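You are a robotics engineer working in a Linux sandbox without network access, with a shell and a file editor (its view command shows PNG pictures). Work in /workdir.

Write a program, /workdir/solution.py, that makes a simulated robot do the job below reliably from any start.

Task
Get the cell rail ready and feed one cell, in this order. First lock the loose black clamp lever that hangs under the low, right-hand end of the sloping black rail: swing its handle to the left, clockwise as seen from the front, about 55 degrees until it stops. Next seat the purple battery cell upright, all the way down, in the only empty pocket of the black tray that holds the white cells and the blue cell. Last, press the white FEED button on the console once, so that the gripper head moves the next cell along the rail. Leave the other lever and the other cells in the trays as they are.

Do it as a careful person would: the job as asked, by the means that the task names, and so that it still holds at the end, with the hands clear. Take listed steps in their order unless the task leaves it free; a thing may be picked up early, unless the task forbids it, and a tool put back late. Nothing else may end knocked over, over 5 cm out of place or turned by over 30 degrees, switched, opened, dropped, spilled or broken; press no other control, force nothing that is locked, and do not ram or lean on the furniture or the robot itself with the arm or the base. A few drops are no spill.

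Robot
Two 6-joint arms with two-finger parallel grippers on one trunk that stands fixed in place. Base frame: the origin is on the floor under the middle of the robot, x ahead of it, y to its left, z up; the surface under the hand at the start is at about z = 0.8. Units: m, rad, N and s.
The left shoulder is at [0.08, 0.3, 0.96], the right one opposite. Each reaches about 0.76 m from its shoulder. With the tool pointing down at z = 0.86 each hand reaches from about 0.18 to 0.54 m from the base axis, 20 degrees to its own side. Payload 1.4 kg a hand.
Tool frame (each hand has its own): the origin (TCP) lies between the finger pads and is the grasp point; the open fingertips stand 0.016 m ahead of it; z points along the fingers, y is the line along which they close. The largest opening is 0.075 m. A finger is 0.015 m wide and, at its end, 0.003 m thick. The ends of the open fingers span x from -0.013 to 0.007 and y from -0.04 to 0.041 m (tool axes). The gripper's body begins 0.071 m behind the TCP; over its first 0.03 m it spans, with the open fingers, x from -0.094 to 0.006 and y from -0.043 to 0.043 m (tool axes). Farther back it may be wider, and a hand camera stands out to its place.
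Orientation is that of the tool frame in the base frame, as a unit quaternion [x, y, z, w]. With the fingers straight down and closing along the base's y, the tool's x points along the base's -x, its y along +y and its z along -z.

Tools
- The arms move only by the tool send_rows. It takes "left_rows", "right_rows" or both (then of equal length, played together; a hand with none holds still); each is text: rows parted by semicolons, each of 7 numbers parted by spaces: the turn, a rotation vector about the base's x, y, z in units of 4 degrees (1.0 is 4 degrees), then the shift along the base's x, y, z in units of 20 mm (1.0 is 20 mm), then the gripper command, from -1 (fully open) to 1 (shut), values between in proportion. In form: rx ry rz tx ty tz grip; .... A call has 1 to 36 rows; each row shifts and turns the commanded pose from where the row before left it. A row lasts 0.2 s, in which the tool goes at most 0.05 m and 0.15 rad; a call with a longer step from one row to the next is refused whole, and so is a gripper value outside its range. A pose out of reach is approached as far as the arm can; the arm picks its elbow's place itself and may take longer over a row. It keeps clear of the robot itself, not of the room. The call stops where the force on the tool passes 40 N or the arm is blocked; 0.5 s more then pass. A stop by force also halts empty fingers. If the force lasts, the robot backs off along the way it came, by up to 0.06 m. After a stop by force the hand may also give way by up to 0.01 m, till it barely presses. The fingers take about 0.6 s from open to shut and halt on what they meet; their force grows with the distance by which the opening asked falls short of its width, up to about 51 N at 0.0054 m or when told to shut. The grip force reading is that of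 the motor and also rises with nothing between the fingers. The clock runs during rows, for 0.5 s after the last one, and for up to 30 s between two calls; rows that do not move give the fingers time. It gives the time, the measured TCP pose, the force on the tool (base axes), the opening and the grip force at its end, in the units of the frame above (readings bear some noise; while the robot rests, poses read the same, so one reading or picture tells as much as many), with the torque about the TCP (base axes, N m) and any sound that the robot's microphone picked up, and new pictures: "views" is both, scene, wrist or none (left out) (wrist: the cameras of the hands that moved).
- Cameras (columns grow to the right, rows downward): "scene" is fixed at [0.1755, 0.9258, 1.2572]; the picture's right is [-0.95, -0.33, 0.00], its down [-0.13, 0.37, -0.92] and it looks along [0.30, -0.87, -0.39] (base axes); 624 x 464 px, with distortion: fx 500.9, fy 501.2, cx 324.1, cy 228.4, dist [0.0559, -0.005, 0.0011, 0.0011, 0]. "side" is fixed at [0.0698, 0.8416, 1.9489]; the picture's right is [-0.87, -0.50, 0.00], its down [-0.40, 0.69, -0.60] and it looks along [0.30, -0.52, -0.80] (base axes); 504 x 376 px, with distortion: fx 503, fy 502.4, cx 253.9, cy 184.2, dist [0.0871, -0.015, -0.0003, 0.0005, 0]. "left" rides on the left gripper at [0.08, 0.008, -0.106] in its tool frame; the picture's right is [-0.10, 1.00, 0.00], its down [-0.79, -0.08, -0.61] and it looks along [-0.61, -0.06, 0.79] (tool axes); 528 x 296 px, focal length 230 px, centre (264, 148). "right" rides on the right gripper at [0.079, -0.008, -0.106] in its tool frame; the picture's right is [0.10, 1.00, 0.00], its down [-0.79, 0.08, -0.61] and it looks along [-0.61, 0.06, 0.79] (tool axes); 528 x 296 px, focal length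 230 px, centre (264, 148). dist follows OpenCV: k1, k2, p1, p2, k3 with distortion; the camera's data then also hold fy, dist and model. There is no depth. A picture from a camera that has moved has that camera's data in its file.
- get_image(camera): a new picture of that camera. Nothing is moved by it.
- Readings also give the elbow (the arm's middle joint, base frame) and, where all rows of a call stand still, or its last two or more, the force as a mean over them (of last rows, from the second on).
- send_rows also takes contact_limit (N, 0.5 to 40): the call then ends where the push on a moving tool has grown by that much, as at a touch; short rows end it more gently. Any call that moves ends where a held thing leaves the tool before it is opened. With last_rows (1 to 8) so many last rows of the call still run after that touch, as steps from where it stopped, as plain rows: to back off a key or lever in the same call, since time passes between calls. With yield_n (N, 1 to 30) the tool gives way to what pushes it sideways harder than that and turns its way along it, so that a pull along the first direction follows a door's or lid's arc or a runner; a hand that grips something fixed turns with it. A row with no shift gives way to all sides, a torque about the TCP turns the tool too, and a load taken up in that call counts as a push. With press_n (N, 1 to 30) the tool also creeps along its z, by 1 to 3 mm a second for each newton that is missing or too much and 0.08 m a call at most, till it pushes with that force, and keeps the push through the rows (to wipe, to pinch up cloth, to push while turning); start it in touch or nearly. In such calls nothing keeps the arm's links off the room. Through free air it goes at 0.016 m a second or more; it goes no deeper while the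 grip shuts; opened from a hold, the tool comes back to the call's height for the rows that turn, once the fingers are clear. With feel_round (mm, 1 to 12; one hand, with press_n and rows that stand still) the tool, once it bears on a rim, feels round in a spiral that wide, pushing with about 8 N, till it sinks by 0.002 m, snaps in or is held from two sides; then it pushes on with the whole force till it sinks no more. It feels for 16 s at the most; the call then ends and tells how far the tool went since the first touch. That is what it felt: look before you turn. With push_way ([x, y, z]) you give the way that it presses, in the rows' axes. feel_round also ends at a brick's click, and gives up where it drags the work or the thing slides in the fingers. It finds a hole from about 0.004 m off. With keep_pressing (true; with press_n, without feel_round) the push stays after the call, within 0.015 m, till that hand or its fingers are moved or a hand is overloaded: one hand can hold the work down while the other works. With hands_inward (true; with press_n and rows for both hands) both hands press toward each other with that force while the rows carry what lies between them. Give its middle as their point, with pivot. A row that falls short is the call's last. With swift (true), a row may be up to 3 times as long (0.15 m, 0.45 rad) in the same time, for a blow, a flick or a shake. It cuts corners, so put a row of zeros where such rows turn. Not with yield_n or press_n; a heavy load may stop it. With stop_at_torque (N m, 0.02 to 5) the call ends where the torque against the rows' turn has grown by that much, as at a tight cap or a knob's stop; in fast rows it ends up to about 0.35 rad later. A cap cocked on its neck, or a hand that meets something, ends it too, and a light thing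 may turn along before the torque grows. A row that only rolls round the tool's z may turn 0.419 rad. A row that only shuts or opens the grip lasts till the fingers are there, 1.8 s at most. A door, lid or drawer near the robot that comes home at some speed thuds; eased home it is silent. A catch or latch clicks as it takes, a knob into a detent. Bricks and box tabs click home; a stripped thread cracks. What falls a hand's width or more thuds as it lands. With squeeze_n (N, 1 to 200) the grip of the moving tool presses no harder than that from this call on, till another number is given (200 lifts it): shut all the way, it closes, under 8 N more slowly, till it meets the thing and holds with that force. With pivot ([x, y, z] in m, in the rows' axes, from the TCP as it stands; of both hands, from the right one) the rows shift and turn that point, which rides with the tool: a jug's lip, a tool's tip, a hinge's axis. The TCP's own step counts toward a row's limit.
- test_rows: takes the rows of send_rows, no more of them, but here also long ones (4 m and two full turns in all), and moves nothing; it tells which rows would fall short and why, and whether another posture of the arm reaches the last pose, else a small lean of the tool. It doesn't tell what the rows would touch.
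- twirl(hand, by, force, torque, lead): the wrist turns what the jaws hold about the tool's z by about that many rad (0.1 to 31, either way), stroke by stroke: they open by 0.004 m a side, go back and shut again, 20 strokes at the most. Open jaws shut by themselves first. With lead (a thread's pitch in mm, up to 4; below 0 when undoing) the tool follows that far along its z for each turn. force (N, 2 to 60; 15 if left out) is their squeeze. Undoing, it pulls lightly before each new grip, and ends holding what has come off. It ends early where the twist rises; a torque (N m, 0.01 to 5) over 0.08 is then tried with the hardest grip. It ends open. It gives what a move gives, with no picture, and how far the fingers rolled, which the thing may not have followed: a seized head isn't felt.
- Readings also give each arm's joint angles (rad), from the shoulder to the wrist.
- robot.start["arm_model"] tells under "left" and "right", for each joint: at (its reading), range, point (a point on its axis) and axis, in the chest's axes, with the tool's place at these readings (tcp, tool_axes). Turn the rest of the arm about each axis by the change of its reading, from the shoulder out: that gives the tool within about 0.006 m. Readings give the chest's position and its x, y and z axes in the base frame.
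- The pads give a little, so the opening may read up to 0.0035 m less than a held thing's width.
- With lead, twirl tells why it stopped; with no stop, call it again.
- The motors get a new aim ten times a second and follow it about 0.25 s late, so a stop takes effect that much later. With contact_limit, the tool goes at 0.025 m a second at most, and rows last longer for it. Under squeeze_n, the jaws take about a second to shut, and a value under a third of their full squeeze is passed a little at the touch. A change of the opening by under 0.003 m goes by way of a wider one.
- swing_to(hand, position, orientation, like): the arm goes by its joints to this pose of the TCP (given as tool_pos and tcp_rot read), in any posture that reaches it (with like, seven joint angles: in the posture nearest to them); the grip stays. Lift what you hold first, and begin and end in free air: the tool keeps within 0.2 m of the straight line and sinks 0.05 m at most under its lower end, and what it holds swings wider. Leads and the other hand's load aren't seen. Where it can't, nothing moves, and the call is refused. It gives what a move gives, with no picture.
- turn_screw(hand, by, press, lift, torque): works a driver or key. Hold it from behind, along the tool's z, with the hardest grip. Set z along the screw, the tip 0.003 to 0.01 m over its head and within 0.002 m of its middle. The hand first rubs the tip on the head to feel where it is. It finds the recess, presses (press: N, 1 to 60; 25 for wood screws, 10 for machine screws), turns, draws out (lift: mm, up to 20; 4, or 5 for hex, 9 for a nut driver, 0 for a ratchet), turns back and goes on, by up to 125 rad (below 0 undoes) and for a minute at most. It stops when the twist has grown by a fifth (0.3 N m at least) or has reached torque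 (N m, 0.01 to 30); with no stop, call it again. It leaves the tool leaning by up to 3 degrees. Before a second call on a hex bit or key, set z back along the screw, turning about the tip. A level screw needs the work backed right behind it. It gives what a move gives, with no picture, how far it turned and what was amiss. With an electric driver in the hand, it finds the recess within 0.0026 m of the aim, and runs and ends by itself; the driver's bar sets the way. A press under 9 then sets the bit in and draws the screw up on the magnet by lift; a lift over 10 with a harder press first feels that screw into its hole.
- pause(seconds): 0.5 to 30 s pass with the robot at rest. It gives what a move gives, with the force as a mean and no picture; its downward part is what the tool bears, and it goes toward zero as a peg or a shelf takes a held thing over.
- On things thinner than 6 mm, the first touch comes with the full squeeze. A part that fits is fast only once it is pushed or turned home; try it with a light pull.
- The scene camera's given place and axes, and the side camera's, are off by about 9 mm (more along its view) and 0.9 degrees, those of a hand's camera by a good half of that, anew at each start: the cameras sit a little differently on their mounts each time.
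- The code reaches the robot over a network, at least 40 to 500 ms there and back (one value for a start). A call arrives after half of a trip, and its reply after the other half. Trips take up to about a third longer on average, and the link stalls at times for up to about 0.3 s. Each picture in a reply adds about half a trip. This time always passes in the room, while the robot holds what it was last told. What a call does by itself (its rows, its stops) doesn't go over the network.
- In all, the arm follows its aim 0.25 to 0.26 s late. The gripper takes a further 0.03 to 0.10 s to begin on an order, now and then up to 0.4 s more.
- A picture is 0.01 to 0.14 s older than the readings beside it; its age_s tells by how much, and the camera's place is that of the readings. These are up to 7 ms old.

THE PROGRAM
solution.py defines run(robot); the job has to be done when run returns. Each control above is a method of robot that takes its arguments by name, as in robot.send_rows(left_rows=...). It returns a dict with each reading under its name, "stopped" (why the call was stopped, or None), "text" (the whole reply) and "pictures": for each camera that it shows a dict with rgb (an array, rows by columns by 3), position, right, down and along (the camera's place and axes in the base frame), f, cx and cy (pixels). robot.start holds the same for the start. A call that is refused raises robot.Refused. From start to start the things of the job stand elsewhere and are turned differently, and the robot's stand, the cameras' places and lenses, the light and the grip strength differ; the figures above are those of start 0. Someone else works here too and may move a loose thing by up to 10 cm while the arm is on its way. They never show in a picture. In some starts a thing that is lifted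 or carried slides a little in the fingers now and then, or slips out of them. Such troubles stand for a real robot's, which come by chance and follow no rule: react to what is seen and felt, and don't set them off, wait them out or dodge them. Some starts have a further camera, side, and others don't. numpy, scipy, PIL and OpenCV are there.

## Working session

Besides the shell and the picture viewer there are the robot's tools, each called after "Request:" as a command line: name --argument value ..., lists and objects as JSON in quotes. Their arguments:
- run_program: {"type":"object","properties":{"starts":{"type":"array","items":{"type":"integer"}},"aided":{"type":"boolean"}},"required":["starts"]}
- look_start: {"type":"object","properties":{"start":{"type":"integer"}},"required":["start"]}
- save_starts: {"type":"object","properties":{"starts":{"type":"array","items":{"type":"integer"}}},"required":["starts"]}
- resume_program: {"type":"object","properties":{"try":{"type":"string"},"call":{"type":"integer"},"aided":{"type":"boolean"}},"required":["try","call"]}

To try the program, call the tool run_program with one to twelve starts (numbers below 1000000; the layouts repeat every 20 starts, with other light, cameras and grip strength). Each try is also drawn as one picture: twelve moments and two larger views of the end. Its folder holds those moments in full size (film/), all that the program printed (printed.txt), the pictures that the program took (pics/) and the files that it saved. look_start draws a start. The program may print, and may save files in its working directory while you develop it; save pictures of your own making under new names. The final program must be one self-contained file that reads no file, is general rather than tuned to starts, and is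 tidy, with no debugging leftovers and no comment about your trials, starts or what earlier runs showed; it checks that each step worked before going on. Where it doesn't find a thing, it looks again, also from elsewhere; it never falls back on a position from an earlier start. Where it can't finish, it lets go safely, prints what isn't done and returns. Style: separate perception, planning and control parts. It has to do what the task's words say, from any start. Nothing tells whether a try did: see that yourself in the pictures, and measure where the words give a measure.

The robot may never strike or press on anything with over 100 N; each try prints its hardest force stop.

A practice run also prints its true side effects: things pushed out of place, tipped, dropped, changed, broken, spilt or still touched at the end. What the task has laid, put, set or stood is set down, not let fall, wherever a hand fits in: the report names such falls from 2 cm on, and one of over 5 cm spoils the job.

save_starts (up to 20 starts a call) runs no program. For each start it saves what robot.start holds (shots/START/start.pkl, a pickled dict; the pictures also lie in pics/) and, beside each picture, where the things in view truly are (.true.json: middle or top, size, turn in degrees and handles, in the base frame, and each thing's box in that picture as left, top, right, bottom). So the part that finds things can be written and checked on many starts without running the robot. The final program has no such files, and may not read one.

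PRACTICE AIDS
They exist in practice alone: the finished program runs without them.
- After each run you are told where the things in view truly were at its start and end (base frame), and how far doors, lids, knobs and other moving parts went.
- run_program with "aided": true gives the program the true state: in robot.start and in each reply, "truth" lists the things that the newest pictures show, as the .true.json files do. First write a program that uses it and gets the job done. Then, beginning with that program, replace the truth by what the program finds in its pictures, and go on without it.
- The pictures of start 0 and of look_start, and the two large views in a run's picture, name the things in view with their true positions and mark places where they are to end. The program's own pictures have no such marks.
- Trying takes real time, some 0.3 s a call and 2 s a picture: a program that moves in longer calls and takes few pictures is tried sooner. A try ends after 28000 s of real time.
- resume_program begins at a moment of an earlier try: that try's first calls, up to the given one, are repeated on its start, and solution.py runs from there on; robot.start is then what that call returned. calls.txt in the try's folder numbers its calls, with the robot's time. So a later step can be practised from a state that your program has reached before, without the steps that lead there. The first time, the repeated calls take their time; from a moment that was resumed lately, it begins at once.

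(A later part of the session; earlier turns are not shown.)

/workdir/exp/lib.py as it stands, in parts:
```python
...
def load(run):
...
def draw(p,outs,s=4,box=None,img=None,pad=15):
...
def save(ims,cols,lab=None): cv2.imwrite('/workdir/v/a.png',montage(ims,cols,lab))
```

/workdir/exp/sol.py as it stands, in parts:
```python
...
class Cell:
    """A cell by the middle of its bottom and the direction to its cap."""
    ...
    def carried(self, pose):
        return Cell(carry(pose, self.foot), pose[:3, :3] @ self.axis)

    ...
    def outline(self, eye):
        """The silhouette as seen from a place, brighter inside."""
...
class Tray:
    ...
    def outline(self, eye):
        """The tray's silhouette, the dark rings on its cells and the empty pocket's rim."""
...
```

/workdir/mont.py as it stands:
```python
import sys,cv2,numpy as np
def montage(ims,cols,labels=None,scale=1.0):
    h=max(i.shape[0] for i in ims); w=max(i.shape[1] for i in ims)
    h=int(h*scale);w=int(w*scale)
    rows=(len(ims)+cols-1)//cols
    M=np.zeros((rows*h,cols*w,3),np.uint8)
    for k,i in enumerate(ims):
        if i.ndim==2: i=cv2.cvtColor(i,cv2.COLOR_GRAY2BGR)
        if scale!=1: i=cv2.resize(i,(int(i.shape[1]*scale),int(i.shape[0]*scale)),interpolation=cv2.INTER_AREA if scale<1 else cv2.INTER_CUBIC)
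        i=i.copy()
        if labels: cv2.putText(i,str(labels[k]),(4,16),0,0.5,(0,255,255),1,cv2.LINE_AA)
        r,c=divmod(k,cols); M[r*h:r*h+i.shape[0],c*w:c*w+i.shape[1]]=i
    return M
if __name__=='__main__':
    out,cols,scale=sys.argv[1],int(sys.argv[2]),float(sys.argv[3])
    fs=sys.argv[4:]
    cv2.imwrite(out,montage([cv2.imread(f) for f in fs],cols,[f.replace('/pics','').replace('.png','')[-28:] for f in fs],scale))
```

Request:
run_program --starts '[12,0,2,5,15,17]' --aided true

```text
start 12: the program ran to its end; ended at 275 s after 68 calls; force stops 0; side effects: none; picture: runs/012_start12/film.png
truly, at the start (base frame, m): right black clamp lever middle [0.801, -0.383, 0.982], turned to 55.0 degrees (shut 0.0, open 55.0); purple returned cell middle [0.275, -0.277, 0.811], turned -65.0 degrees; black infeed tray pocket eight top [0.411, -0.097, 0.803], turned -90.0 degrees; white feed button middle [0.517, -0.179, 0.857], slid to -0.0 (shut 0.0, open 0.003); green cycle button middle [0.517, -0.299, 0.857], slid to -0.0 (shut 0.0, open 0.003); yellow label button middle [0.517, -0.259, 0.857], slid to -0.0 (shut 0.0, open 0.003); black reset button middle [0.517, -0.339, 0.857], slid to -0.0 (shut 0.0, open 0.003); tester contact pin middle [0.522, 0.338, 0.854], slid to -0.0 (shut 0.0, open 0.004); blue push button middle [0.517, -0.219, 0.857], slid to -0.0 (shut 0.0, open 0.003); red tester probe middle [0.522, 0.23, 0.856], slid to 0.0 (shut 0.0, open 0.013); red emergency stop middle [0.517, -0.392, 0.877], slid to 0.0 (shut 0.0, open 0.006); labelled cell middle [0.466, 0.129, 0.838], turned -27.0 degrees; red main switch middle [0.571, -0.392, 0.862], turned to 90.0 degrees (shut 0.0, open 90.0); orange charge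 button middle [0.52, 0.452, 0.845], slid to -0.0 (shut 0.0, open 0.003); green finished tray middle [0.409, 0.11, 0.813], turned -90.0 degrees; new cell middle [0.373, -0.097, 0.838], turned -61.0 degrees
truly, at the end (base frame, m): right black clamp lever middle [0.801, -0.366, 0.979], turned to -0.0 degrees (shut 0.0, open 55.0); purple returned cell middle [0.449, -0.239, 0.811], turned -173.0 degrees; black infeed tray pocket eight top [0.411, -0.097, 0.803], turned -90.0 degrees; white feed button middle [0.517, -0.179, 0.857], slid to -0.0 (shut 0.0, open 0.003); tester contact pin middle [0.522, 0.338, 0.854], slid to -0.0 (shut 0.0, open 0.004); red tester probe middle [0.522, 0.23, 0.856], slid to 0.0 (shut 0.0, open 0.013); labelled cell middle [0.466, 0.129, 0.838], turned -27.0 degrees; orange charge button middle [0.52, 0.452, 0.845], slid to -0.0 (shut 0.0, open 0.003); green finished tray middle [0.409, 0.11, 0.813], turned -90.0 degrees; labelled cell middle [0.428, 0.091, 0.838], turned -161.0 degrees; green cycle button middle [0.517, -0.299, 0.857], slid to -0.0 (shut 0.0, open 0.003); yellow label button middle [0.517, -0.259, 0.857], slid to -0.0 (shut 0.0, open 0.003); black reset button middle [0.517, -0.339, 0.857], slid to -0.0 (shut 0.0, open 0.003); green test button middle [0.603, 0.222, 0.845], slid to -0.0 (shut 0.0, open 0.003); labelled cell middle [0.466, 0.091, 0.838], turned -136.0 degrees; red emergency stop middle [0.517, -0.392, 0.877], slid to 0.0 (shut 0.0, open 0.006)
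truly, parts that move: right black clamp lever turns from 0 (shut) to 55 (open) degrees: 55 at the start, -0 to 55 on the way, -0 at the end; white feed button slides from 0 (shut) to 3 (open) mm: -0 at the start, -0 to -0 on the way, -0 at the end; green cycle button slides from 0 (shut) to 3 (open) mm: -0 at the start, -0 to -0 on the way, -0 at the end; yellow label button slides from 0 (shut) to 3 (open) mm: -0 at the start, -0 to -0 on the way, -0 at the end; black reset button slides from 0 (shut) to 3 (open) mm: -0 at the start, -0 to -0 on the way, -0 at the end; tester contact pin slides from 0 (shut) to 4 (open) mm: -0 at the start, -0 to -0 on the way, -0 at the end; blue push button slides from 0 (shut) to 3 (open) mm: -0 at the start, -0 to -0 on the way, -0 at the end; red tester probe slides from 0 (shut) to 13 (open) mm: 0 at the start, 0 to 0 on the way, 0 at the end
Done: lock the clamp lever.
Starting again with the cell: it is not where it was.
Starting again with the cell: the hand cannot get at it.
Starting again with the cell: the hand cannot get at it.
Starting again with the cell: the hand cannot get at it.
Starting again with the cell: the hand cannot get at it.
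Starting again with the cell: the hand cannot get at it.
Starting again with the cell: the hand cannot get at it.
Starting again with the cell: the hand cannot get at it.
Starting again with the cell: the hand cannot get at it.
Starting again with the cell: the hand cannot get at it.
Not done: seat the purple cell, press FEED (the purple cell could not be seated).

start 0: the program ran to its end; ended at 83 s after 35 calls; force stops 0; side effects: none; picture: runs/012_start0/film.png
truly, at the start (base frame, m): right black clamp lever middle [0.801, 0.217, 0.982], turned to 55.0 degrees (shut 0.0, open 55.0); purple returned cell middle [0.336, 0.317, 0.835], turned -24.0 degrees; black infeed tray pocket eight top [0.432, 0.503, 0.803], turned -90.0 degrees; white feed button middle [0.517, 0.421, 0.857], slid to -0.0 (shut 0.0, open 0.003); green cycle button middle [0.517, 0.301, 0.857], slid to -0.0 (shut 0.0, open 0.003); black reset button middle [0.517, 0.261, 0.857], slid to -0.0 (shut 0.0, open 0.003); yellow label button middle [0.517, 0.341, 0.857], slid to -0.0 (shut 0.0, open 0.003); blue push button middle [0.517, 0.381, 0.857], slid to -0.0 (shut 0.0, open 0.003); red emergency stop middle [0.517, 0.208, 0.877], slid to 0.0 (shut 0.0, open 0.006); red air valve middle [0.544, -0.312, 0.935], turned to 90.0 degrees (shut 0.0, open 90.0); black pressure knob middle [0.544, -0.357, 0.942], turned to 250.0 degrees (shut 0.0, open 300.0); red main switch middle [0.571, 0.208, 0.862], turned to 90.0 degrees (shut 0.0, open 90.0); sponge middle [0.525, -0.15, 0.816]; new cell middle [0.394, 0.503, 0.838], turned -61.0 degrees; new cell middle [0.394, 0.541, 0.838], turned -99.0 degrees; blue returned cell middle [0.432, 0.541, 0.838], turned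 -70.0 degrees
truly, at the end (base frame, m): right black clamp lever middle [0.801, 0.234, 0.979], turned to -0.0 degrees (shut 0.0, open 55.0); purple returned cell middle [0.431, 0.503, 0.838], turned 6.0 degrees; black infeed tray pocket eight top [0.432, 0.503, 0.803], turned -90.0 degrees; white feed button middle [0.517, 0.421, 0.857], slid to -0.0 (shut 0.0, open 0.003); red air valve middle [0.544, -0.312, 0.935], turned to 90.0 degrees (shut 0.0, open 90.0); black pressure knob middle [0.544, -0.357, 0.942], turned to 250.0 degrees (shut 0.0, open 300.0); green cycle button middle [0.517, 0.301, 0.857], slid to -0.0 (shut 0.0, open 0.003); yellow label button middle [0.517, 0.341, 0.857], slid to -0.0 (shut 0.0, open 0.003); black reset button middle [0.517, 0.261, 0.857], slid to -0.0 (shut 0.0, open 0.003); red emergency stop middle [0.517, 0.208, 0.877], slid to 0.0 (shut 0.0, open 0.006); blue push button middle [0.517, 0.381, 0.857], slid to -0.0 (shut 0.0, open 0.003); new cell middle [0.394, 0.503, 0.838], turned -61.0 degrees; red main switch middle [0.571, 0.208, 0.862], turned to 90.0 degrees (shut 0.0, open 90.0); new cell middle [0.394, 0.541, 0.838], turned -99.0 degrees; sponge middle [0.525, -0.15, 0.816]; blue returned cell middle [0.432, 0.541, 0.838], turned -70.0 degrees
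truly, parts that move: right black clamp lever turns from 0 (shut) to 55 (open) degrees: 55 at the start, -0 to 55 on the way, -0 at the end; white feed button slides from 0 (shut) to 3 (open) mm: -0 at the start, -0 to 3 on the way, -0 at the end; green cycle button slides from 0 (shut) to 3 (open) mm: -0 at the start, -0 to -0 on the way, -0 at the end; black reset button slides from 0 (shut) to 3 (open) mm: -0 at the start, -0 to -0 on the way, -0 at the end; yellow label button slides from 0 (shut) to 3 (open) mm: -0 at the start, -0 to -0 on the way, -0 at the end; blue push button slides from 0 (shut) to 3 (open) mm: -0 at the start, -0 to -0 on the way, -0 at the end; red emergency stop slides from 0 (shut) to 6 (open) mm: 0 at the start, 0 to 0 on the way, 0 at the end; red air valve turns from 0 (shut) to 90 (open) degrees: 90 at the start, 90 to 90 on the way, 90 at the end
Done: lock the clamp lever.
Done: seat the purple cell.
Done: press FEED.

start 2: the program ran to its end; ended at 187 s after 67 calls; force stops 0; side effects: none; picture: runs/012_start2/film.png
truly, at the start (base frame, m): right black clamp lever middle [0.801, -0.283, 0.982], turned to 55.0 degrees (shut 0.0, open 55.0); purple returned cell middle [0.427, -0.203, 0.835], turned -129.0 degrees; black infeed tray pocket eight top [0.592, 0.003, 0.803], turned -90.0 degrees; white feed button middle [0.517, -0.079, 0.857], slid to -0.0 (shut 0.0, open 0.003); red emergency stop middle [0.517, -0.292, 0.877], slid to 0.0 (shut 0.0, open 0.006); red tester probe middle [0.522, 0.33, 0.856], slid to 0.0 (shut 0.0, open 0.013); black reset button middle [0.517, -0.239, 0.857], slid to -0.0 (shut 0.0, open 0.003); green cycle button middle [0.517, -0.199, 0.857], slid to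 -0.0 (shut 0.0, open 0.003); red main switch middle [0.571, -0.292, 0.862], turned to 90.0 degrees (shut 0.0, open 90.0); yellow label button middle [0.517, -0.159, 0.857], slid to -0.0 (shut 0.0, open 0.003); green test button middle [0.603, 0.322, 0.845], slid to -0.0 (shut 0.0, open 0.003); blue push button middle [0.517, -0.119, 0.857], slid to -0.0 (shut 0.0, open 0.003); green finished tray middle [0.59, 0.21, 0.813], turned -90.0 degrees; labelled cell middle [0.609, 0.191, 0.838], turned -161.0 degrees; new cell middle [0.554, 0.117, 0.838], turned -110.0 degrees; cleaning brush middle [0.52, -0.52, 0.817], turned -96.0 degrees
truly, at the end (base frame, m): right black clamp lever middle [0.801, -0.266, 0.979], turned to -0.0 degrees (shut 0.0, open 55.0); purple returned cell middle [0.593, 0.004, 0.838], turned -127.0 degrees; black infeed tray pocket eight top [0.592, 0.003, 0.803], turned -90.0 degrees; white feed button middle [0.517, -0.079, 0.857], slid to -0.0 (shut 0.0, open 0.003); red tester probe middle [0.522, 0.33, 0.856], slid to 0.0 (shut 0.0, open 0.013); green test button middle [0.603, 0.322, 0.845], slid to -0.0 (shut 0.0, open 0.003); red emergency stop middle [0.517, -0.292, 0.877], slid to 0.0 (shut 0.0, open 0.006); green finished tray middle [0.59, 0.21, 0.813], turned -90.0 degrees; black reset button middle [0.517, -0.239, 0.857], slid to -0.0 (shut 0.0, open 0.003); labelled cell middle [0.609, 0.191, 0.838], turned -161.0 degrees; new cell middle [0.554, 0.117, 0.838], turned -111.0 degrees; green cycle button middle [0.517, -0.199, 0.857], slid to -0.0 (shut 0.0, open 0.003); labelled cell middle [0.647, 0.229, 0.838], turned -27.0 degrees; new cell middle [0.592, 0.117, 0.838], turned 129.0 degrees; yellow label button middle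 [0.517, -0.159, 0.857], slid to -0.0 (shut 0.0, open 0.003); new cell middle [0.554, 0.079, 0.838], turned 94.0 degrees
truly, parts that move: right black clamp lever turns from 0 (shut) to 55 (open) degrees: 55 at the start, -0 to 55 on the way, -0 at the end; white feed button slides from 0 (shut) to 3 (open) mm: -0 at the start, -0 to 3 on the way, -0 at the end; red emergency stop slides from 0 (shut) to 6 (open) mm: 0 at the start, 0 to 0 on the way, 0 at the end; red tester probe slides from 0 (shut) to 13 (open) mm: 0 at the start, 0 to 0 on the way, 0 at the end; black reset button slides from 0 (shut) to 3 (open) mm: -0 at the start, -0 to -0 on the way, -0 at the end; green cycle button slides from 0 (shut) to 3 (open) mm: -0 at the start, -0 to -0 on the way, -0 at the end; red main switch turns from 0 (shut) to 90 (open) degrees: 90 at the start, 90 to 90 on the way, 90 at the end; yellow label button slides from 0 (shut) to 3 (open) mm: -0 at the start, -0 to -0 on the way, -0 at the end
Done: lock the clamp lever.
Starting again with the cell: the tray is not where it was.
Done: seat the purple cell.
Done: press FEED.

start 5: the program ran to its end; ended at 140 s after 54 calls; force stops 0; side effects: none; picture: runs/012_start5/film.png
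truly, at the start (base frame, m): right black clamp lever middle [0.801, -0.383, 0.982], turned to 55.0 degrees (shut 0.0, open 55.0); purple returned cell middle [0.373, -0.306, 0.835], turned 26.0 degrees; black infeed tray pocket eight top [0.62, -0.097, 0.803], turned -90.0 degrees; white feed button middle [0.517, -0.179, 0.857], slid to -0.0 (shut 0.0, open 0.003); green cycle button middle [0.517, -0.299, 0.857], slid to -0.0 (shut 0.0, open 0.003); yellow label button middle [0.517, -0.259, 0.857], slid to -0.0 (shut 0.0, open 0.003); black reset button middle [0.517, -0.339, 0.857], slid to -0.0 (shut 0.0, open 0.003); tester contact pin middle [0.522, 0.338, 0.854], slid to -0.0 (shut 0.0, open 0.004); blue push button middle [0.517, -0.219, 0.857], slid to -0.0 (shut 0.0, open 0.003); red tester probe middle [0.522, 0.23, 0.856], slid to 0.0 (shut 0.0, open 0.013); red emergency stop middle [0.517, -0.392, 0.877], slid to 0.0 (shut 0.0, open 0.006); red main switch middle [0.571, -0.392, 0.862], turned to 90.0 degrees (shut 0.0, open 90.0); orange charge button middle [0.52, 0.452, 0.845], slid to -0.0 (shut 0.0, open 0.003); green test button middle [0.603, 0.222, 0.845], slid to -0.0 (shut 0.0, open 0.003); red charger probe middle [0.518, 0.521, 0.856], slid to 0.0 (shut 0.0, open 0.013); black charge dial middle [0.597, 0.472, 0.849], turned to 0.0 degrees (shut 0.0, open 90.0)
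truly, at the end (base frame, m): right black clamp lever middle [0.801, -0.366, 0.979], turned to -0.0 degrees (shut 0.0, open 55.0); purple returned cell middle [0.619, -0.098, 0.838], turned 51.0 degrees; black infeed tray pocket eight top [0.62, -0.097, 0.803], turned -90.0 degrees; white feed button middle [0.517, -0.179, 0.857], slid to -0.0 (shut 0.0, open 0.003); tester contact pin middle [0.522, 0.338, 0.854], slid to -0.0 (shut 0.0, open 0.004); red tester probe middle [0.522, 0.23, 0.856], slid to 0.0 (shut 0.0, open 0.013); orange charge button middle [0.52, 0.452, 0.845], slid to -0.0 (shut 0.0, open 0.003); green cycle button middle [0.517, -0.299, 0.857], slid to -0.0 (shut 0.0, open 0.003); yellow label button middle [0.517, -0.259, 0.857], slid to -0.0 (shut 0.0, open 0.003); green test button middle [0.603, 0.222, 0.845], slid to -0.0 (shut 0.0, open 0.003); black reset button middle [0.517, -0.339, 0.857], slid to -0.0 (shut 0.0, open 0.003); blue push button middle [0.517, -0.219, 0.857], slid to -0.0 (shut 0.0, open 0.003); red emergency stop middle [0.517, -0.392, 0.877], slid to 0.0 (shut 0.0, open 0.006); red charger probe middle [0.518, 0.521, 0.856], slid to 0.0 (shut 0.0, open 0.013); black charge dial middle [0.597, 0.472, 0.849], turned to 0.0 degrees (shut 0.0, open 90.0); red main switch middle [0.571, -0.392, 0.862], turned to 90.0 degrees (shut 0.0, open 90.0)
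truly, parts that move: right black clamp lever turns from 0 (shut) to 55 (open) degrees: 55 at the start, -0 to 55 on the way, -0 at the end; white feed button slides from 0 (shut) to 3 (open) mm: -0 at the start, -0 to 3 on the way, -0 at the end; green cycle button slides from 0 (shut) to 3 (open) mm: -0 at the start, -0 to -0 on the way, -0 at the end; yellow label button slides from 0 (shut) to 3 (open) mm: -0 at the start, -0 to -0 on the way, -0 at the end; black reset button slides from 0 (shut) to 3 (open) mm: -0 at the start, -0 to -0 on the way, -0 at the end; tester contact pin slides from 0 (shut) to 4 (open) mm: -0 at the start, -0 to -0 on the way, -0 at the end; blue push button slides from 0 (shut) to 3 (open) mm: -0 at the start, -0 to -0 on the way, -0 at the end; red tester probe slides from 0 (shut) to 13 (open) mm: 0 at the start, 0 to 0 on the way, 0 at the end
Done: lock the clamp lever.
Starting again with the cell: the right arm cannot reach where it has to go.
Done: seat the purple cell.
Done: press FEED.

start 15: the program ran to its end; ended at 122 s after 43 calls; force stops 0; side effects: none; picture: runs/012_start15/film.png
truly, at the start (base frame, m): right black clamp lever middle [0.801, -0.383, 0.982], turned to 55.0 degrees (shut 0.0, open 55.0); purple returned cell middle [0.437, -0.303, 0.835], turned -134.0 degrees; black infeed tray pocket eight top [0.638, -0.097, 0.803], turned -90.0 degrees; white feed button middle [0.517, -0.179, 0.857], slid to -0.0 (shut 0.0, open 0.003); green cycle button middle [0.517, -0.299, 0.857], slid to -0.0 (shut 0.0, open 0.003); black reset button middle [0.517, -0.339, 0.857], slid to -0.0 (shut 0.0, open 0.003); yellow label button middle [0.517, -0.259, 0.857], slid to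 -0.0 (shut 0.0, open 0.003); tester contact pin middle [0.522, 0.338, 0.854], slid to -0.0 (shut 0.0, open 0.004); red tester probe middle [0.522, 0.23, 0.856], slid to 0.0 (shut 0.0, open 0.013); blue push button middle [0.517, -0.219, 0.857], slid to -0.0 (shut 0.0, open 0.003); red emergency stop middle [0.517, -0.392, 0.877], slid to 0.0 (shut 0.0, open 0.006); red main switch middle [0.571, -0.392, 0.862], turned to 90.0 degrees (shut 0.0, open 90.0); orange charge button middle [0.52, 0.452, 0.845], slid to -0.0 (shut 0.0, open 0.003); green test button middle [0.603, 0.222, 0.845], slid to -0.0 (shut 0.0, open 0.003); red charger probe middle [0.518, 0.521, 0.856], slid to 0.0 (shut 0.0, open 0.013); new cell middle [0.6, -0.097, 0.838], turned -61.0 degrees
truly, at the end (base frame, m): right black clamp lever middle [0.801, -0.366, 0.979], turned to -0.0 degrees (shut 0.0, open 55.0); purple returned cell middle [0.639, -0.096, 0.838], turned -121.0 degrees; black infeed tray pocket eight top [0.638, -0.097, 0.803], turned -90.0 degrees; white feed button middle [0.517, -0.179, 0.857], slid to -0.0 (shut 0.0, open 0.003); tester contact pin middle [0.522, 0.338, 0.854], slid to -0.0 (shut 0.0, open 0.004); red tester probe middle [0.522, 0.23, 0.856], slid to 0.0 (shut 0.0, open 0.013); orange charge button middle [0.52, 0.452, 0.845], slid to -0.0 (shut 0.0, open 0.003); green test button middle [0.603, 0.222, 0.845], slid to -0.0 (shut 0.0, open 0.003); green cycle button middle [0.517, -0.299, 0.857], slid to -0.0 (shut 0.0, open 0.003); black reset button middle [0.517, -0.339, 0.857], slid to -0.0 (shut 0.0, open 0.003); yellow label button middle [0.517, -0.259, 0.857], slid to -0.0 (shut 0.0, open 0.003); red emergency stop middle [0.517, -0.392, 0.877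], slid to 0.0 (shut 0.0, open 0.006); blue push button middle [0.517, -0.219, 0.857], slid to -0.0 (shut 0.0, open 0.003); red charger probe middle [0.518, 0.521, 0.856], slid to 0.0 (shut 0.0, open 0.013); red main switch middle [0.571, -0.392, 0.862], turned to 90.0 degrees (shut 0.0, open 90.0); amber charger hood middle [0.518, 0.573, 0.873], turned to -0.0 degrees (shut 0.0, open 80.0)
truly, parts that move: right black clamp lever turns from 0 (shut) to 55 (open) degrees: 55 at the start, -0 to 55 on the way, -0 at the end; white feed button slides from 0 (shut) to 3 (open) mm: -0 at the start, -0 to 3 on the way, -0 at the end; green cycle button slides from 0 (shut) to 3 (open) mm: -0 at the start, -0 to -0 on the way, -0 at the end; black reset button slides from 0 (shut) to 3 (open) mm: -0 at the start, -0 to -0 on the way, -0 at the end; yellow label button slides from 0 (shut) to 3 (open) mm: -0 at the start, -0 to -0 on the way, -0 at the end; tester contact pin slides from 0 (shut) to 4 (open) mm: -0 at the start, -0 to -0 on the way, -0 at the end; red tester probe slides from 0 (shut) to 13 (open) mm: 0 at the start, 0 to 0 on the way, 0 at the end; blue push button slides from 0 (shut) to 3 (open) mm: -0 at the start, -0 to -0 on the way, -0 at the end
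Done: lock the clamp lever.
Done: seat the purple cell.
Done: press FEED.

start 17: the program ran to its end; ended at 97 s after 38 calls; force stops 0; side effects: none; picture: runs/012_start17/film.png
truly, at the start (base frame, m): right black clamp lever middle [0.801, -0.283, 0.982], turned to 55.0 degrees (shut 0.0, open 55.0); purple returned cell middle [0.242, -0.237, 0.835], turned 99.0 degrees; black infeed tray pocket eight top [0.457, 0.003, 0.803], turned -90.0 degrees; white feed button middle [0.517, -0.079, 0.857], slid to -0.0 (shut 0.0, open 0.003); red emergency stop middle [0.517, -0.292, 0.877], slid to 0.0 (shut 0.0, open 0.006); green finished tray middle [0.455, 0.21, 0.813], turned -90.0 degrees; red tester probe middle [0.522, 0.33, 0.856], slid to 0.0 (shut 0.0, open 0.013); black reset button middle [0.517, -0.239, 0.857], slid to -0.0 (shut 0.0, open 0.003); labelled cell middle [0.474, 0.191, 0.838], turned -161.0 degrees; labelled cell middle [0.512, 0.229, 0.838], turned -27.0 degrees; green cycle button middle [0.517, -0.199, 0.857], slid to -0.0 (shut 0.0, open 0.003); labelled cell middle [0.512, 0.191, 0.838], turned -136.0 degrees; red main switch middle [0.571, -0.292, 0.862], turned to 90.0 degrees (shut 0.0, open 90.0); yellow label button middle [0.517, -0.159, 0.857], slid to -0.0 (shut 0.0, open 0.003); new cell middle [0.419, 0.117, 0.838], turned -110.0 degrees; new cell middle [0.457, 0.117, 0.838], turned 129.0 degrees
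truly, at the end (base frame, m): right black clamp lever middle [0.801, -0.266, 0.979], turned to 0.0 degrees (shut 0.0, open 55.0); purple returned cell middle [0.456, 0.003, 0.838], turned 78.0 degrees; black infeed tray pocket eight top [0.457, 0.003, 0.803], turned -90.0 degrees; white feed button middle [0.517, -0.079, 0.857], slid to -0.0 (shut 0.0, open 0.003); green finished tray middle [0.455, 0.21, 0.813], turned -90.0 degrees; red tester probe middle [0.522, 0.33, 0.856], slid to 0.0 (shut 0.0, open 0.013); labelled cell middle [0.474, 0.191, 0.838], turned -161.0 degrees; labelled cell middle [0.512, 0.229, 0.838], turned -27.0 degrees; labelled cell middle [0.512, 0.191, 0.838], turned -136.0 degrees; new cell middle [0.419, 0.117, 0.838], turned -110.0 degrees; new cell middle [0.457, 0.117, 0.838], turned 129.0 degrees; green test button middle [0.603, 0.322, 0.845], slid to -0.0 (shut 0.0, open 0.003); red emergency stop middle [0.517, -0.292, 0.877], slid to 0.0 (shut 0.0, open 0.006); new cell middle [0.419, 0.079, 0.838], turned 94.0 degrees; new cell middle [0.457, 0.079, 0.838], turned 46.0 degrees; black reset button middle [0.517, -0.239, 0.857], slid to -0.0 (shut 0.0, open 0.003)
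truly, parts that move: right black clamp lever turns from 0 (shut) to 55 (open) degrees: 55 at the start, -0 to 55 on the way, 0 at the end; white feed button slides from 0 (shut) to 3 (open) mm: -0 at the start, -0 to 3 on the way, -0 at the end; red emergency stop slides from 0 (shut) to 6 (open) mm: 0 at the start, 0 to 0 on the way, 0 at the end; red tester probe slides from 0 (shut) to 13 (open) mm: 0 at the start, 0 to 0 on the way, 0 at the end; black reset button slides from 0 (shut) to 3 (open) mm: -0 at the start, -0 to -0 on the way, -0 at the end; green cycle button slides from 0 (shut) to 3 (open) mm: -0 at the start, -0 to -0 on the way, -0 at the end; red main switch turns from 0 (shut) to 90 (open) degrees: 90 at the start, 90 to 90 on the way, 90 at the end; yellow label button slides from 0 (shut) to 3 (open) mm: -0 at the start, -0 to -0 on the way, -0 at the end
Done: lock the clamp lever.
Done: seat the purple cell.
Done: press FEED.
```

```bash
cd /workdir && cat > o.sh <<'P'
#!/bin/bash
# o.sh run from to
awk -v a=$2 -v b=$3 '/^[0-9]/{n=$1} n>=a && n<=b' runs/$1/out.txt | sed 's/lag \[[^]]*\]//; s/  */ /g; s/\[ /[/g' | cut -c1-${4:-170}
P
chmod +x o.sh; ./o.sh 012_start12 16 29; echo; ./o.sh 012_start2 14 45 | grep -v "^ *marks"; echo;  ./o.sh 012_start5 22 32
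```

```text
16 move<travel<look_at 44.2 at [-246.4 -77.9 192.8] err [-0.4 -0. 2.5] [-0. -0.3 0.3] w 74.8 
 find_cell [-244.7 -96.1 10.3] ax [53.6 19.3 0. ] true-err [-2.7 1.9 -0.7] tilt 90 vs 90.0 17/48 25/48
17 move<travel<look_at 46.9 at [-238.7 -104.8 109. ] err [0.5 -0.6 1.5] [-0.5 -0.1 -0.1] w 74.8 
 find_cell [-244. -96.6 10.3] ax [52.4 22.5 0. ] true-err [-2. 1.4 -0.7] tilt 90 vs 90.0 12/48 37/48
18 move<travel<look_at 51.8 at [-120.6 13.1 57.6] err [0.3 -0.8 -1.4] [0. 0.1 -0.4] w 74.8 
 follow_cell [-247.1 -100. 9.8] ax [51.9 23.7 0. ] true-err [-5.1 -2. -1.2] tilt 90 vs 90.0 30/38
 marks [18.]
19 move<travel<look_at 57.8 at [-258.2 -198.8 84.9] err [-0.1 -1.2 0. ] [0.1 0.1 -0.1] w 74.8 UNANCHORED
 follow_cell [-243.9 -96.5 11.2] ax [-51.7 -24. -0. ] true-err [-1.9 1.5 0.2] tilt 90 vs 90.0 46/48
 marks [-8.]
 grasp 0.003 (60.0, array([45., 0., 34.]), 23)
20 move<travel<pick_up 61.7 at [-224.6 -87.3 57.1] err [0.1 0.9 -0.1] [0.1 0.3 0. ] w 60.0 UNANCHORED
 follow_cell [-246.4 -97. 10.6] ax [51.5 24.4 0. ] true-err [-4.4 1. -0.4] tilt 90 vs 90.0 35/48
21 move<pick_up<seat_cell 64.0 at [-227.5 -88.1 21.1] err [-0. -0.1 3.5] [0.1 -0.1 0.3] w 59.8 UNANCHORED
 follow_cell [-245.9 -96.3 10.7] ax [51.4 24.7 0. ] true-err [-3.9 1.7 -0.3] tilt 90 vs 90.0 38/48
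22 move<pick_up<seat_cell 65.9 at [-226.6 -87.9 20.9] err [0.4 -0.7 3.3] [-0.1 0.7 -0. ] w 59.8 UNANCHORED
 follow_cell None 31/48
PRINT Starting again with the cell: it is not where it was.
23 move<travel<look_at 70.3 at [-82.4 65.9 186.3] err [1.5 0.5 -2.4] [0. -0. -0.2] w 20.2 
 marks [nan 37. 40. 32. -2. 33. 37. 32.]
 find_tray [-107. 83.3 3. ] 0.0 63/108 48/82 37/117 69/94 83/106 87/108
24 move<travel<look_at 75.0 at [-279.4 -92.4 191. ] err [0.4 0.2 0.4] [0.1 -0.5 0.4] w 74.6 thud 
 find_cell [-67.5 -59.8 10.3] ax [-6.2 56.7 0. ] true-err [0.5 0.2 -0.7] tilt 90 vs 90.0 8/41 33/48
25 move<travel<look_at 78.7 at [-66.8 -52.3 105.5] err [2.3 -0.7 -2. ] [-0.2 -0.3 -0.1] w 74.6 
 find_cell [-68. -59.7 10.3] ax [7.6 -56.5 0. ] true-err [0. 0.3 -0.7] tilt 90 vs 90.0 1/48 41/48
26 move<travel<look_at 83.1 at [-41.4 -105.5 102.7] err [1.6 2.7 -0.1] [-0.5 -0.3 0.4] w 74.6 
 follow_cell [-68.4 -60.1 10.9] ax [7.3 -56.5 0. ] true-err [-0.4 -0.1 -0.1] tilt 90 vs 90.0 41/48
 marks [-17.]
27 move<travel<look_at 89.8 at [-34.1 1.2 100.9] err [1.8 -1.2 -1.9] [0.1 0.3 -0.2] w 74.6 
 follow_cell [-68.1 -60.7 10.4] ax [-6.9 56.6 -0. ] true-err [-0.1 -0.7 -0.6] tilt 90 vs 90.0 35/42
 marks [12.]
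 grasp 0.003 None
 grasp 0.0 None
PRINT Starting again with the cell: the hand cannot get at it.
28 move<travel<look_at 95.0 at [-81.3 67.2 186.9] err [2.6 1.8 -1.8] [0.1 -0.3 0. ] w 0.0 
 marks [nan 44. 44. 36. -2. 35. 38. 32.]
 find_tray [-106.8 83. 3. ] 0.1 65/108 51/80 36/117 67/92 79/103 91/105
29 move<travel<look_at 98.9 at [-91.5 -53.3 197.3] err [2.4 2.2 -0.2] [0.1 -0.7 0.7] w 75.0 
 find_cell [-67.2 -59.3 10.3] ax [-10.4 56. 0. ] true-err [0.8 0.7 -0.7] tilt 90 vs 90.0 11/48 33/48

14 move<see_lever<lock_lever 34.6 at [170.8 -177.3 184.1] err [0.8 -2.3 -5.9] [-0.1 0.8 -0.2] w 36.0 
 lever_angle 16.5 
15 move<lock_lever 38.4 at [-80.3 -151.6 230.9] err [-0.3 -1.6 0.9] [-0.2 -0.1 -0.1] w 36.0 
PRINT Done: lock the clamp lever.
16 move<travel<look_at 41.6 at [-106.5 11.9 218.8] err [-0.9 1.9 1.4] [-0.1 -0.2 -0.1] w 0.0 
 find_tray [74.9 82.5 3. ] -0.0 56/72 55/70 32/81 20/81 37/99 64/79
17 move<travel<look_at 46.0 at [-253.3 -94.4 199. ] err [-1.6 2.2 1.3] [0.5 -0.2 0.3] w 75.1 
 find_cell None 
18 move<travel<look_at 49.1 at [-269.4 33. 233.3] err [0.1 -0.4 -1.6] [-0.4 0. -0.4] w 75.1 
 find_cell None 15/15 10/10
19 move<travel<look_at 53.7 at [-251.7 -246.4 198.7] err [1.2 0.4 1. ] [0. -0.4 0.3] w 75.1 
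 find_cell None 
20 move<travel<look_at 59.5 at [-264.4 116.6 204.7] err [0.1 -0.5 -1.8] [-0.4 -0.3 -0. ] w 75.1 UNANCHORED
 find_cell None 
21 move<travel<look_at 66.2 at [-239.7 -406.6 198. ] err [-0.6 -0.8 0.3] [0.2 -0.2 0.1] w 75.1 
 find_cell None 2/23 3/16
22 move<travel<look_at 70.6 at [-186.2 -106.3 235.8] err [-1.1 0.5 0.8] [0.1 0.3 -0.1] w 75.1 
 find_cell [-89.6 -124.2 35. ] ax [0. 0. 57.] true-err [0.4 -0.2 0. ] tilt 0 vs 0.0 45/48 33/44
23 move<travel<look_at 73.8 at [-109.3 -120.2 131.2] err [0.9 2.7 1.9] [0. -0.6 0.2] w 75.1 
 find_cell [-89.6 -124.1 35. ] ax [0. 0. 57.] true-err [0.4 -0.1 0. ] tilt 0 vs 0.0 47/48 25/46
 grasp 0.003 (40.0, array([32., -0., 41.]), 15)
24 move<travel<pick_up 77.8 at [-91. -125.4 90.1] err [0.1 -0.9 -1.6] [-0.2 0. 0. ] w 59.9 
 follow_cell [-88.8 -124.6 35.4] ax [0. 0. 57.] true-err [1.2 -0.6 0.4] tilt 0 vs 0.0 37/40
25 move<pick_up<seat_cell 80.1 at [-92.4 -124.7 50.8] err [-2.1 0.3 -1.2] [0. 0.4 -0.4] w 59.9 
 follow_cell [-86.2 -122.9 34.7] ax [0. 0. 57.] true-err [3.8 1.1 -0.3] tilt 0 vs 0.0 41/48
26 move<pick_up<seat_cell 82.0 at [-87.9 -124.4 49.9] err [-0.3 -1.2 -1.5] [0. 0.1 -0.1] w 59.9 UNANCHORED
 follow_cell [-86.6 -123.9 34.8] ax [0. 0. 57.] true-err [3.4 0.1 -0.2] tilt 0 vs 0.0 41/48
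27 grip<pick_up<seat_cell 83.8 at [-85.8 -123.8 51.3] err [1.8 -0.5 -0. ] [-0.1 -0. 0.3] w 20.2 
 follow_hold [33.3 0.4 39.2] lean 39.9 foot [-86.2 -123.6 -0.1] true-err [2.7 0.4 -0.1] tilt 0 vs 0.1 24/29 24/29 27/31
28 move<pick_up<seat_cell 85.8 at [-86.6 -124.2 70.8] err [-0.7 -0.4 -0.5] [-0.2 0.4 0.4] w 20.2 
 follow_hold [33.2 0.3 39.3] lean 39.8 foot [-87.1 -124.2 19.4] true-err [3.1 -0.2 -0.6] tilt 1 vs 0.3 26/29 24/29 26/29
29 move<travel<deliver 90.7 at [75.6 80. 93. ] err [0.5 -2.7 -1.4] [-0.2 0. -0.2] w 20.2 
 follow_hold [33.2 0.5 41.7] lean 42.3 foot [76.5 80.7 39.8] true-err [3.9 2.4 -2.3] tilt 1 vs 2.5 25/29 23/29 29/30
 follow_tray [74.8 82.1 3. ] 0.0 44/58
30 move<hover<deliver 92.9 at [70.7 77.9 77.3] err [-1.2 -2.4 -7.8] [-0.8 0.9 -0.3] w 20.2 
 follow_hold [32.9 0.4 41.9] lean 42.2 foot [73.1 79. 24.1] true-err [3.6 2.5 -2.9] tilt 1 vs 1.2 26/30 23/30 25/30
 follow_tray [75. 82.2 3. ] 0.0 24/30
31 move<hover<deliver 95.1 at [70.6 79.4 81.1] err [-1.1 -1. -4. ] [-0.4 0.3 -0.1] w 20.2 
 follow_hold [33.1 0.2 41.9] lean 42.2 foot [73.5 80.7 27.9] true-err [3.7 2. -2.1] tilt 1 vs 0.6 26/30 23/30 21/29
 follow_tray [75.1 82.2 3. ] 0.1 26/28
32 move<hover<deliver 97.1 at [71.8 80.4 84.1] err [-0.1 -0. -1.2] [-0.1 -0.1 -0.2] w 20.2 
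 follow_hold [33.1 0.2 41.9] lean 42.3 foot [75.2 82. 30.8] true-err [4.1 2.1 -2.2] tilt 2 vs 0.2 24/30 23/30 24/29
 follow_tray [74.9 82. 3. ] -0.0 30/37
33 enter_pocket<deliver<seat_cell 99.6 at [73.2 82.1 74.9] err [1.4 1.7 6.6] [0.8 -0.6 0.1] w 20.2 
 follow_hold [40.1 0.2 34.3] lean 49.7 foot [68.2 79.3 22.4] true-err [-0.3 -0.7 -1.8] tilt 3 vs 6.5 14/21 13/21 21/23
34 move<enter_pocket<deliver 101.5 at [72.3 80.6 82.9] err [0.4 0.3 -1.2] [0.2 -0.1 0. ] w 20.2 
 follow_hold [40.7 0.2 33.8] lean 50.0 foot [66. 77.1 30.5] true-err [-1. -0.7 -1.8] tilt 2 vs 7.5 29/31 20/30 20/29
 find_tray None 21/25 13/24 13/30 6/32 14/30 6/28
 follow_tray None 21/25 13/24 13/30 6/32 14/30 6/28
PRINT Starting again with the cell: the tray is not where it was.
35 move<travel<set_down 107.0 at [-109.9 -48.7 80. ] err [-0.1 1.2 2.1] [0.1 0.3 -0.2] w 20.2 
 follow_hold [32.5 0.4 42.6] lean 40.2 foot [-99.7 -43.3 27.7] true-err [6.3 2.9 -1.8] tilt 10 vs 9.5 18/31 19/28 30/31
36 move<set_down<seat_cell 109.2 at [-110.6 -49.7 63.4] err [2. 1.3 1.9] [0.1 -0.7 -0.1] w 20.2 
37 lower_and_release<set_down<seat_cell 111.0 at [-113.4 -51.1 50.7] err [-2.8 -1.4 -2.8] [-0.4 0.6 -0.1] w 20.2 UNANCHORED
 follow_hold [32.6 0.6 42.6] lean 40.2 foot [-111. -50.3 -2.9] true-err [6. 2.9 -2.9] tilt 1 vs 0.3 29/31 31/31 30/30
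38 lower_and_release<set_down<seat_cell 112.8 at [-113.1 -50.5 50.9] err [0.3 0.6 0.2] [0.1 -0.2 0. ] w 20.2 
39 grip<lower_and_release<set_down<seat_cell 114.5 at [-112.9 -50.6 50.8] err [0.5 0.5 0.1] [0.1 -0.2 0. ] w 60.1 
40 move<lower_and_release<set_down 116.7 at [-108.9 -48.9 95.7] err [4. 1.7 4.9] [0.5 -1.2 -0.1] w 60.1 
41 move<travel<look_at 120.1 at [-105.4 10.4 220.5] err [0.4 0.3 3.1] [0.4 -0.5 -0.1] w 0.0 
 find_tray [74.8 82.3 3. ] -0.2 28/81 56/71 18/81 42/100 17/81 68/80
42 move<travel<look_at 124.7 at [-239.2 -105.4 298.1] err [-2.9 -0.2 1.4] [0.2 0.1 0.3] w 74.9 
 find_cell [-115.2 -52.4 35. ] ax [0. 0. 57.] true-err [0.8 0.6 0. ] tilt 0 vs 0.0 42/48 38/48
43 move<travel<look_at 128.3 at [-134.1 -54.6 131. ] err [1.6 0.7 1.8] [0.4 -0.5 -0.1] w 74.9 
 find_cell [-115.6 -52.6 35. ] ax [0. 0. 57.] true-err [0.4 0.4 0. ] tilt 0 vs 0.0 48/48 22/48
 grasp 0.003 (40.0, array([32., -0., 41.]), 26)
44 move<travel<pick_up 132.2 at [-117.3 -53.1 91.3] err [-0.4 0.2 -0.5] [0. 0.4 -0. ] w 59.8 
 follow_cell [-114.2 -52.6 34.4] ax [0. 0. 57.] true-err [1.8 0.4 -0.6] tilt 0 vs 0.0 35/40
45 move<pick_up<seat_cell 134.5 at [-115.4 -52.7 50.4] err [0.1 0.6 -0.8] [0.1 0.1 -0.1] w 59.8 UNANCHORED
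 follow_cell [-113.1 -52.4 35.1] ax [0. 0. 57.] true-err [2.9 0.6 0.1] tilt 0 vs 0.0 43/48

22 move<pick_up<seat_cell 57.9 at [-146.1 -124.6 72.6] err [-0.3 1. -0.5] [-0.1 0.2 0.1] w 20.2 
 follow_hold [24.5 -0. 46.5] lean 30.4 foot [-143.9 -124.7 20.1] true-err [0.3 1.3 1.1] tilt 0 vs 0.4 26/29 27/29 28/31
23 move<travel<deliver 63.3 at [101.3 79.4 95.2] err [0.9 -2. -0.3] [-0.4 -0.2 0.2] w 20.2 
 follow_hold [23.3 -0. 48.8] lean 22.9 foot [105.6 80.9 41.2] true-err [-0.6 0.2 -2.1] tilt 0 vs 7.5 23/29 24/29 29/31
 follow_tray [103.2 82.8 3. ] 0.0 66/86
PRINT Starting again with the cell: the right arm cannot reach where it has to go.
24 move<travel<set_down 67.9 at [-108.5 -50.3 76.9] err [-0.9 -0.9 -2.2] [-0.2 0.3 -0.1] w 20.2 
 follow_hold [23. 0. 49.] lean 22.8 foot [-110.7 -51. 22.8] true-err [-0.6 0. -1.2] tilt 8 vs 0.2 29/31 26/31 29/31
25 move<set_down<seat_cell 69.8 at [-109.2 -49.2 60.7] err [-1.4 0.1 -1.5] [0. 0.2 0.1] w 20.2 
26 lower_and_release<set_down<seat_cell 71.5 at [-111.8 -50.6 53.7] err [-2.6 -1.3 -0.4] [-0.3 0.6 -0.2] w 20.2 
 follow_hold [22.8 0.2 49.1] lean 22.7 foot [-114.4 -51.3 -0.3] true-err [-1. 0.8 -1.3] tilt 8 vs 0.7 28/31 27/31 26/31
27 lower_and_release<set_down<seat_cell 73.2 at [-111.7 -50.5 54.1] err [0.1 0.1 0.4] [0. -0.1 -0. ] w 20.2 
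28 grip<lower_and_release<set_down<seat_cell 74.7 at [-111.7 -50.6 53.8] err [0.1 -0. 0.1] [0. -0.1 -0. ] w 60.2 
29 move<lower_and_release<set_down 76.7 at [-109.5 -50.6 97. ] err [2.2 -0.1 3.2] [0.2 -0.8 0. ] w 60.2 
30 move<travel<look_at 79.7 at [-92.2 58.1 202.3] err [0.4 -1.1 -0. ] [-0.2 -0.1 -0.1] w 0.0 
 marks [33. 27. nan nan -0. 24. nan nan]
 find_tray [102.9 82.3 3. ] -0.2 40/103 50/66 41/102 47/67 34/84 56/66
31 move<travel<look_at 84.4 at [-248.9 -69.1 309.7] err [-1.4 1.1 4.3] [0.2 -0.4 0.4] w 74.2 
 find_cell [-117.7 -52.8 35. ] ax [0. 0. 57.] true-err [0.3 0.2 0. ] tilt 0 vs 0.0 41/48 37/48
32 move<travel<look_at 88.3 at [-135.4 -49.8 138.4] err [1.5 -0.2 0.3] [0.1 -0. 0.1] w 74.2 
 find_cell [-118. -53. 35.] ax [0. 0. 57.] true-err [-0. 0. 0.] tilt 0 vs 0.0 42/48 23/48
 marks [47.]
 grasp 0.003 (30.0, array([24., -0., 46.]), 11)
```

```bash
cd /workdir/exp && cat > t13.py <<'P'
from lib import *
ims=[];lab=[]
for run,idx,h in (('012_start5',(22,23),(24.5,0,46.5,30.4)),('012_start2',(28,29,33),(33.2,.3,39.3,39.8)),('011_start4',(24,),(15.4,.1,49.2,19.7))):
    P=load(run)
    for i in idx:
        p=P[i];c=Cell(np.array(h[:3])/1e3,-np.array([np.sin(np.radians(h[3])),0,np.cos(np.radians(h[3]))])).carried(p.tool)
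        ims.append(draw(p,[c.outline(p.eye)],s=5,box=[215,40,315,200]));lab.append(f'{run[4:]} {i}')
save(ims,3,lab)
P
python3 t13.py
```

```text
(no output)
```

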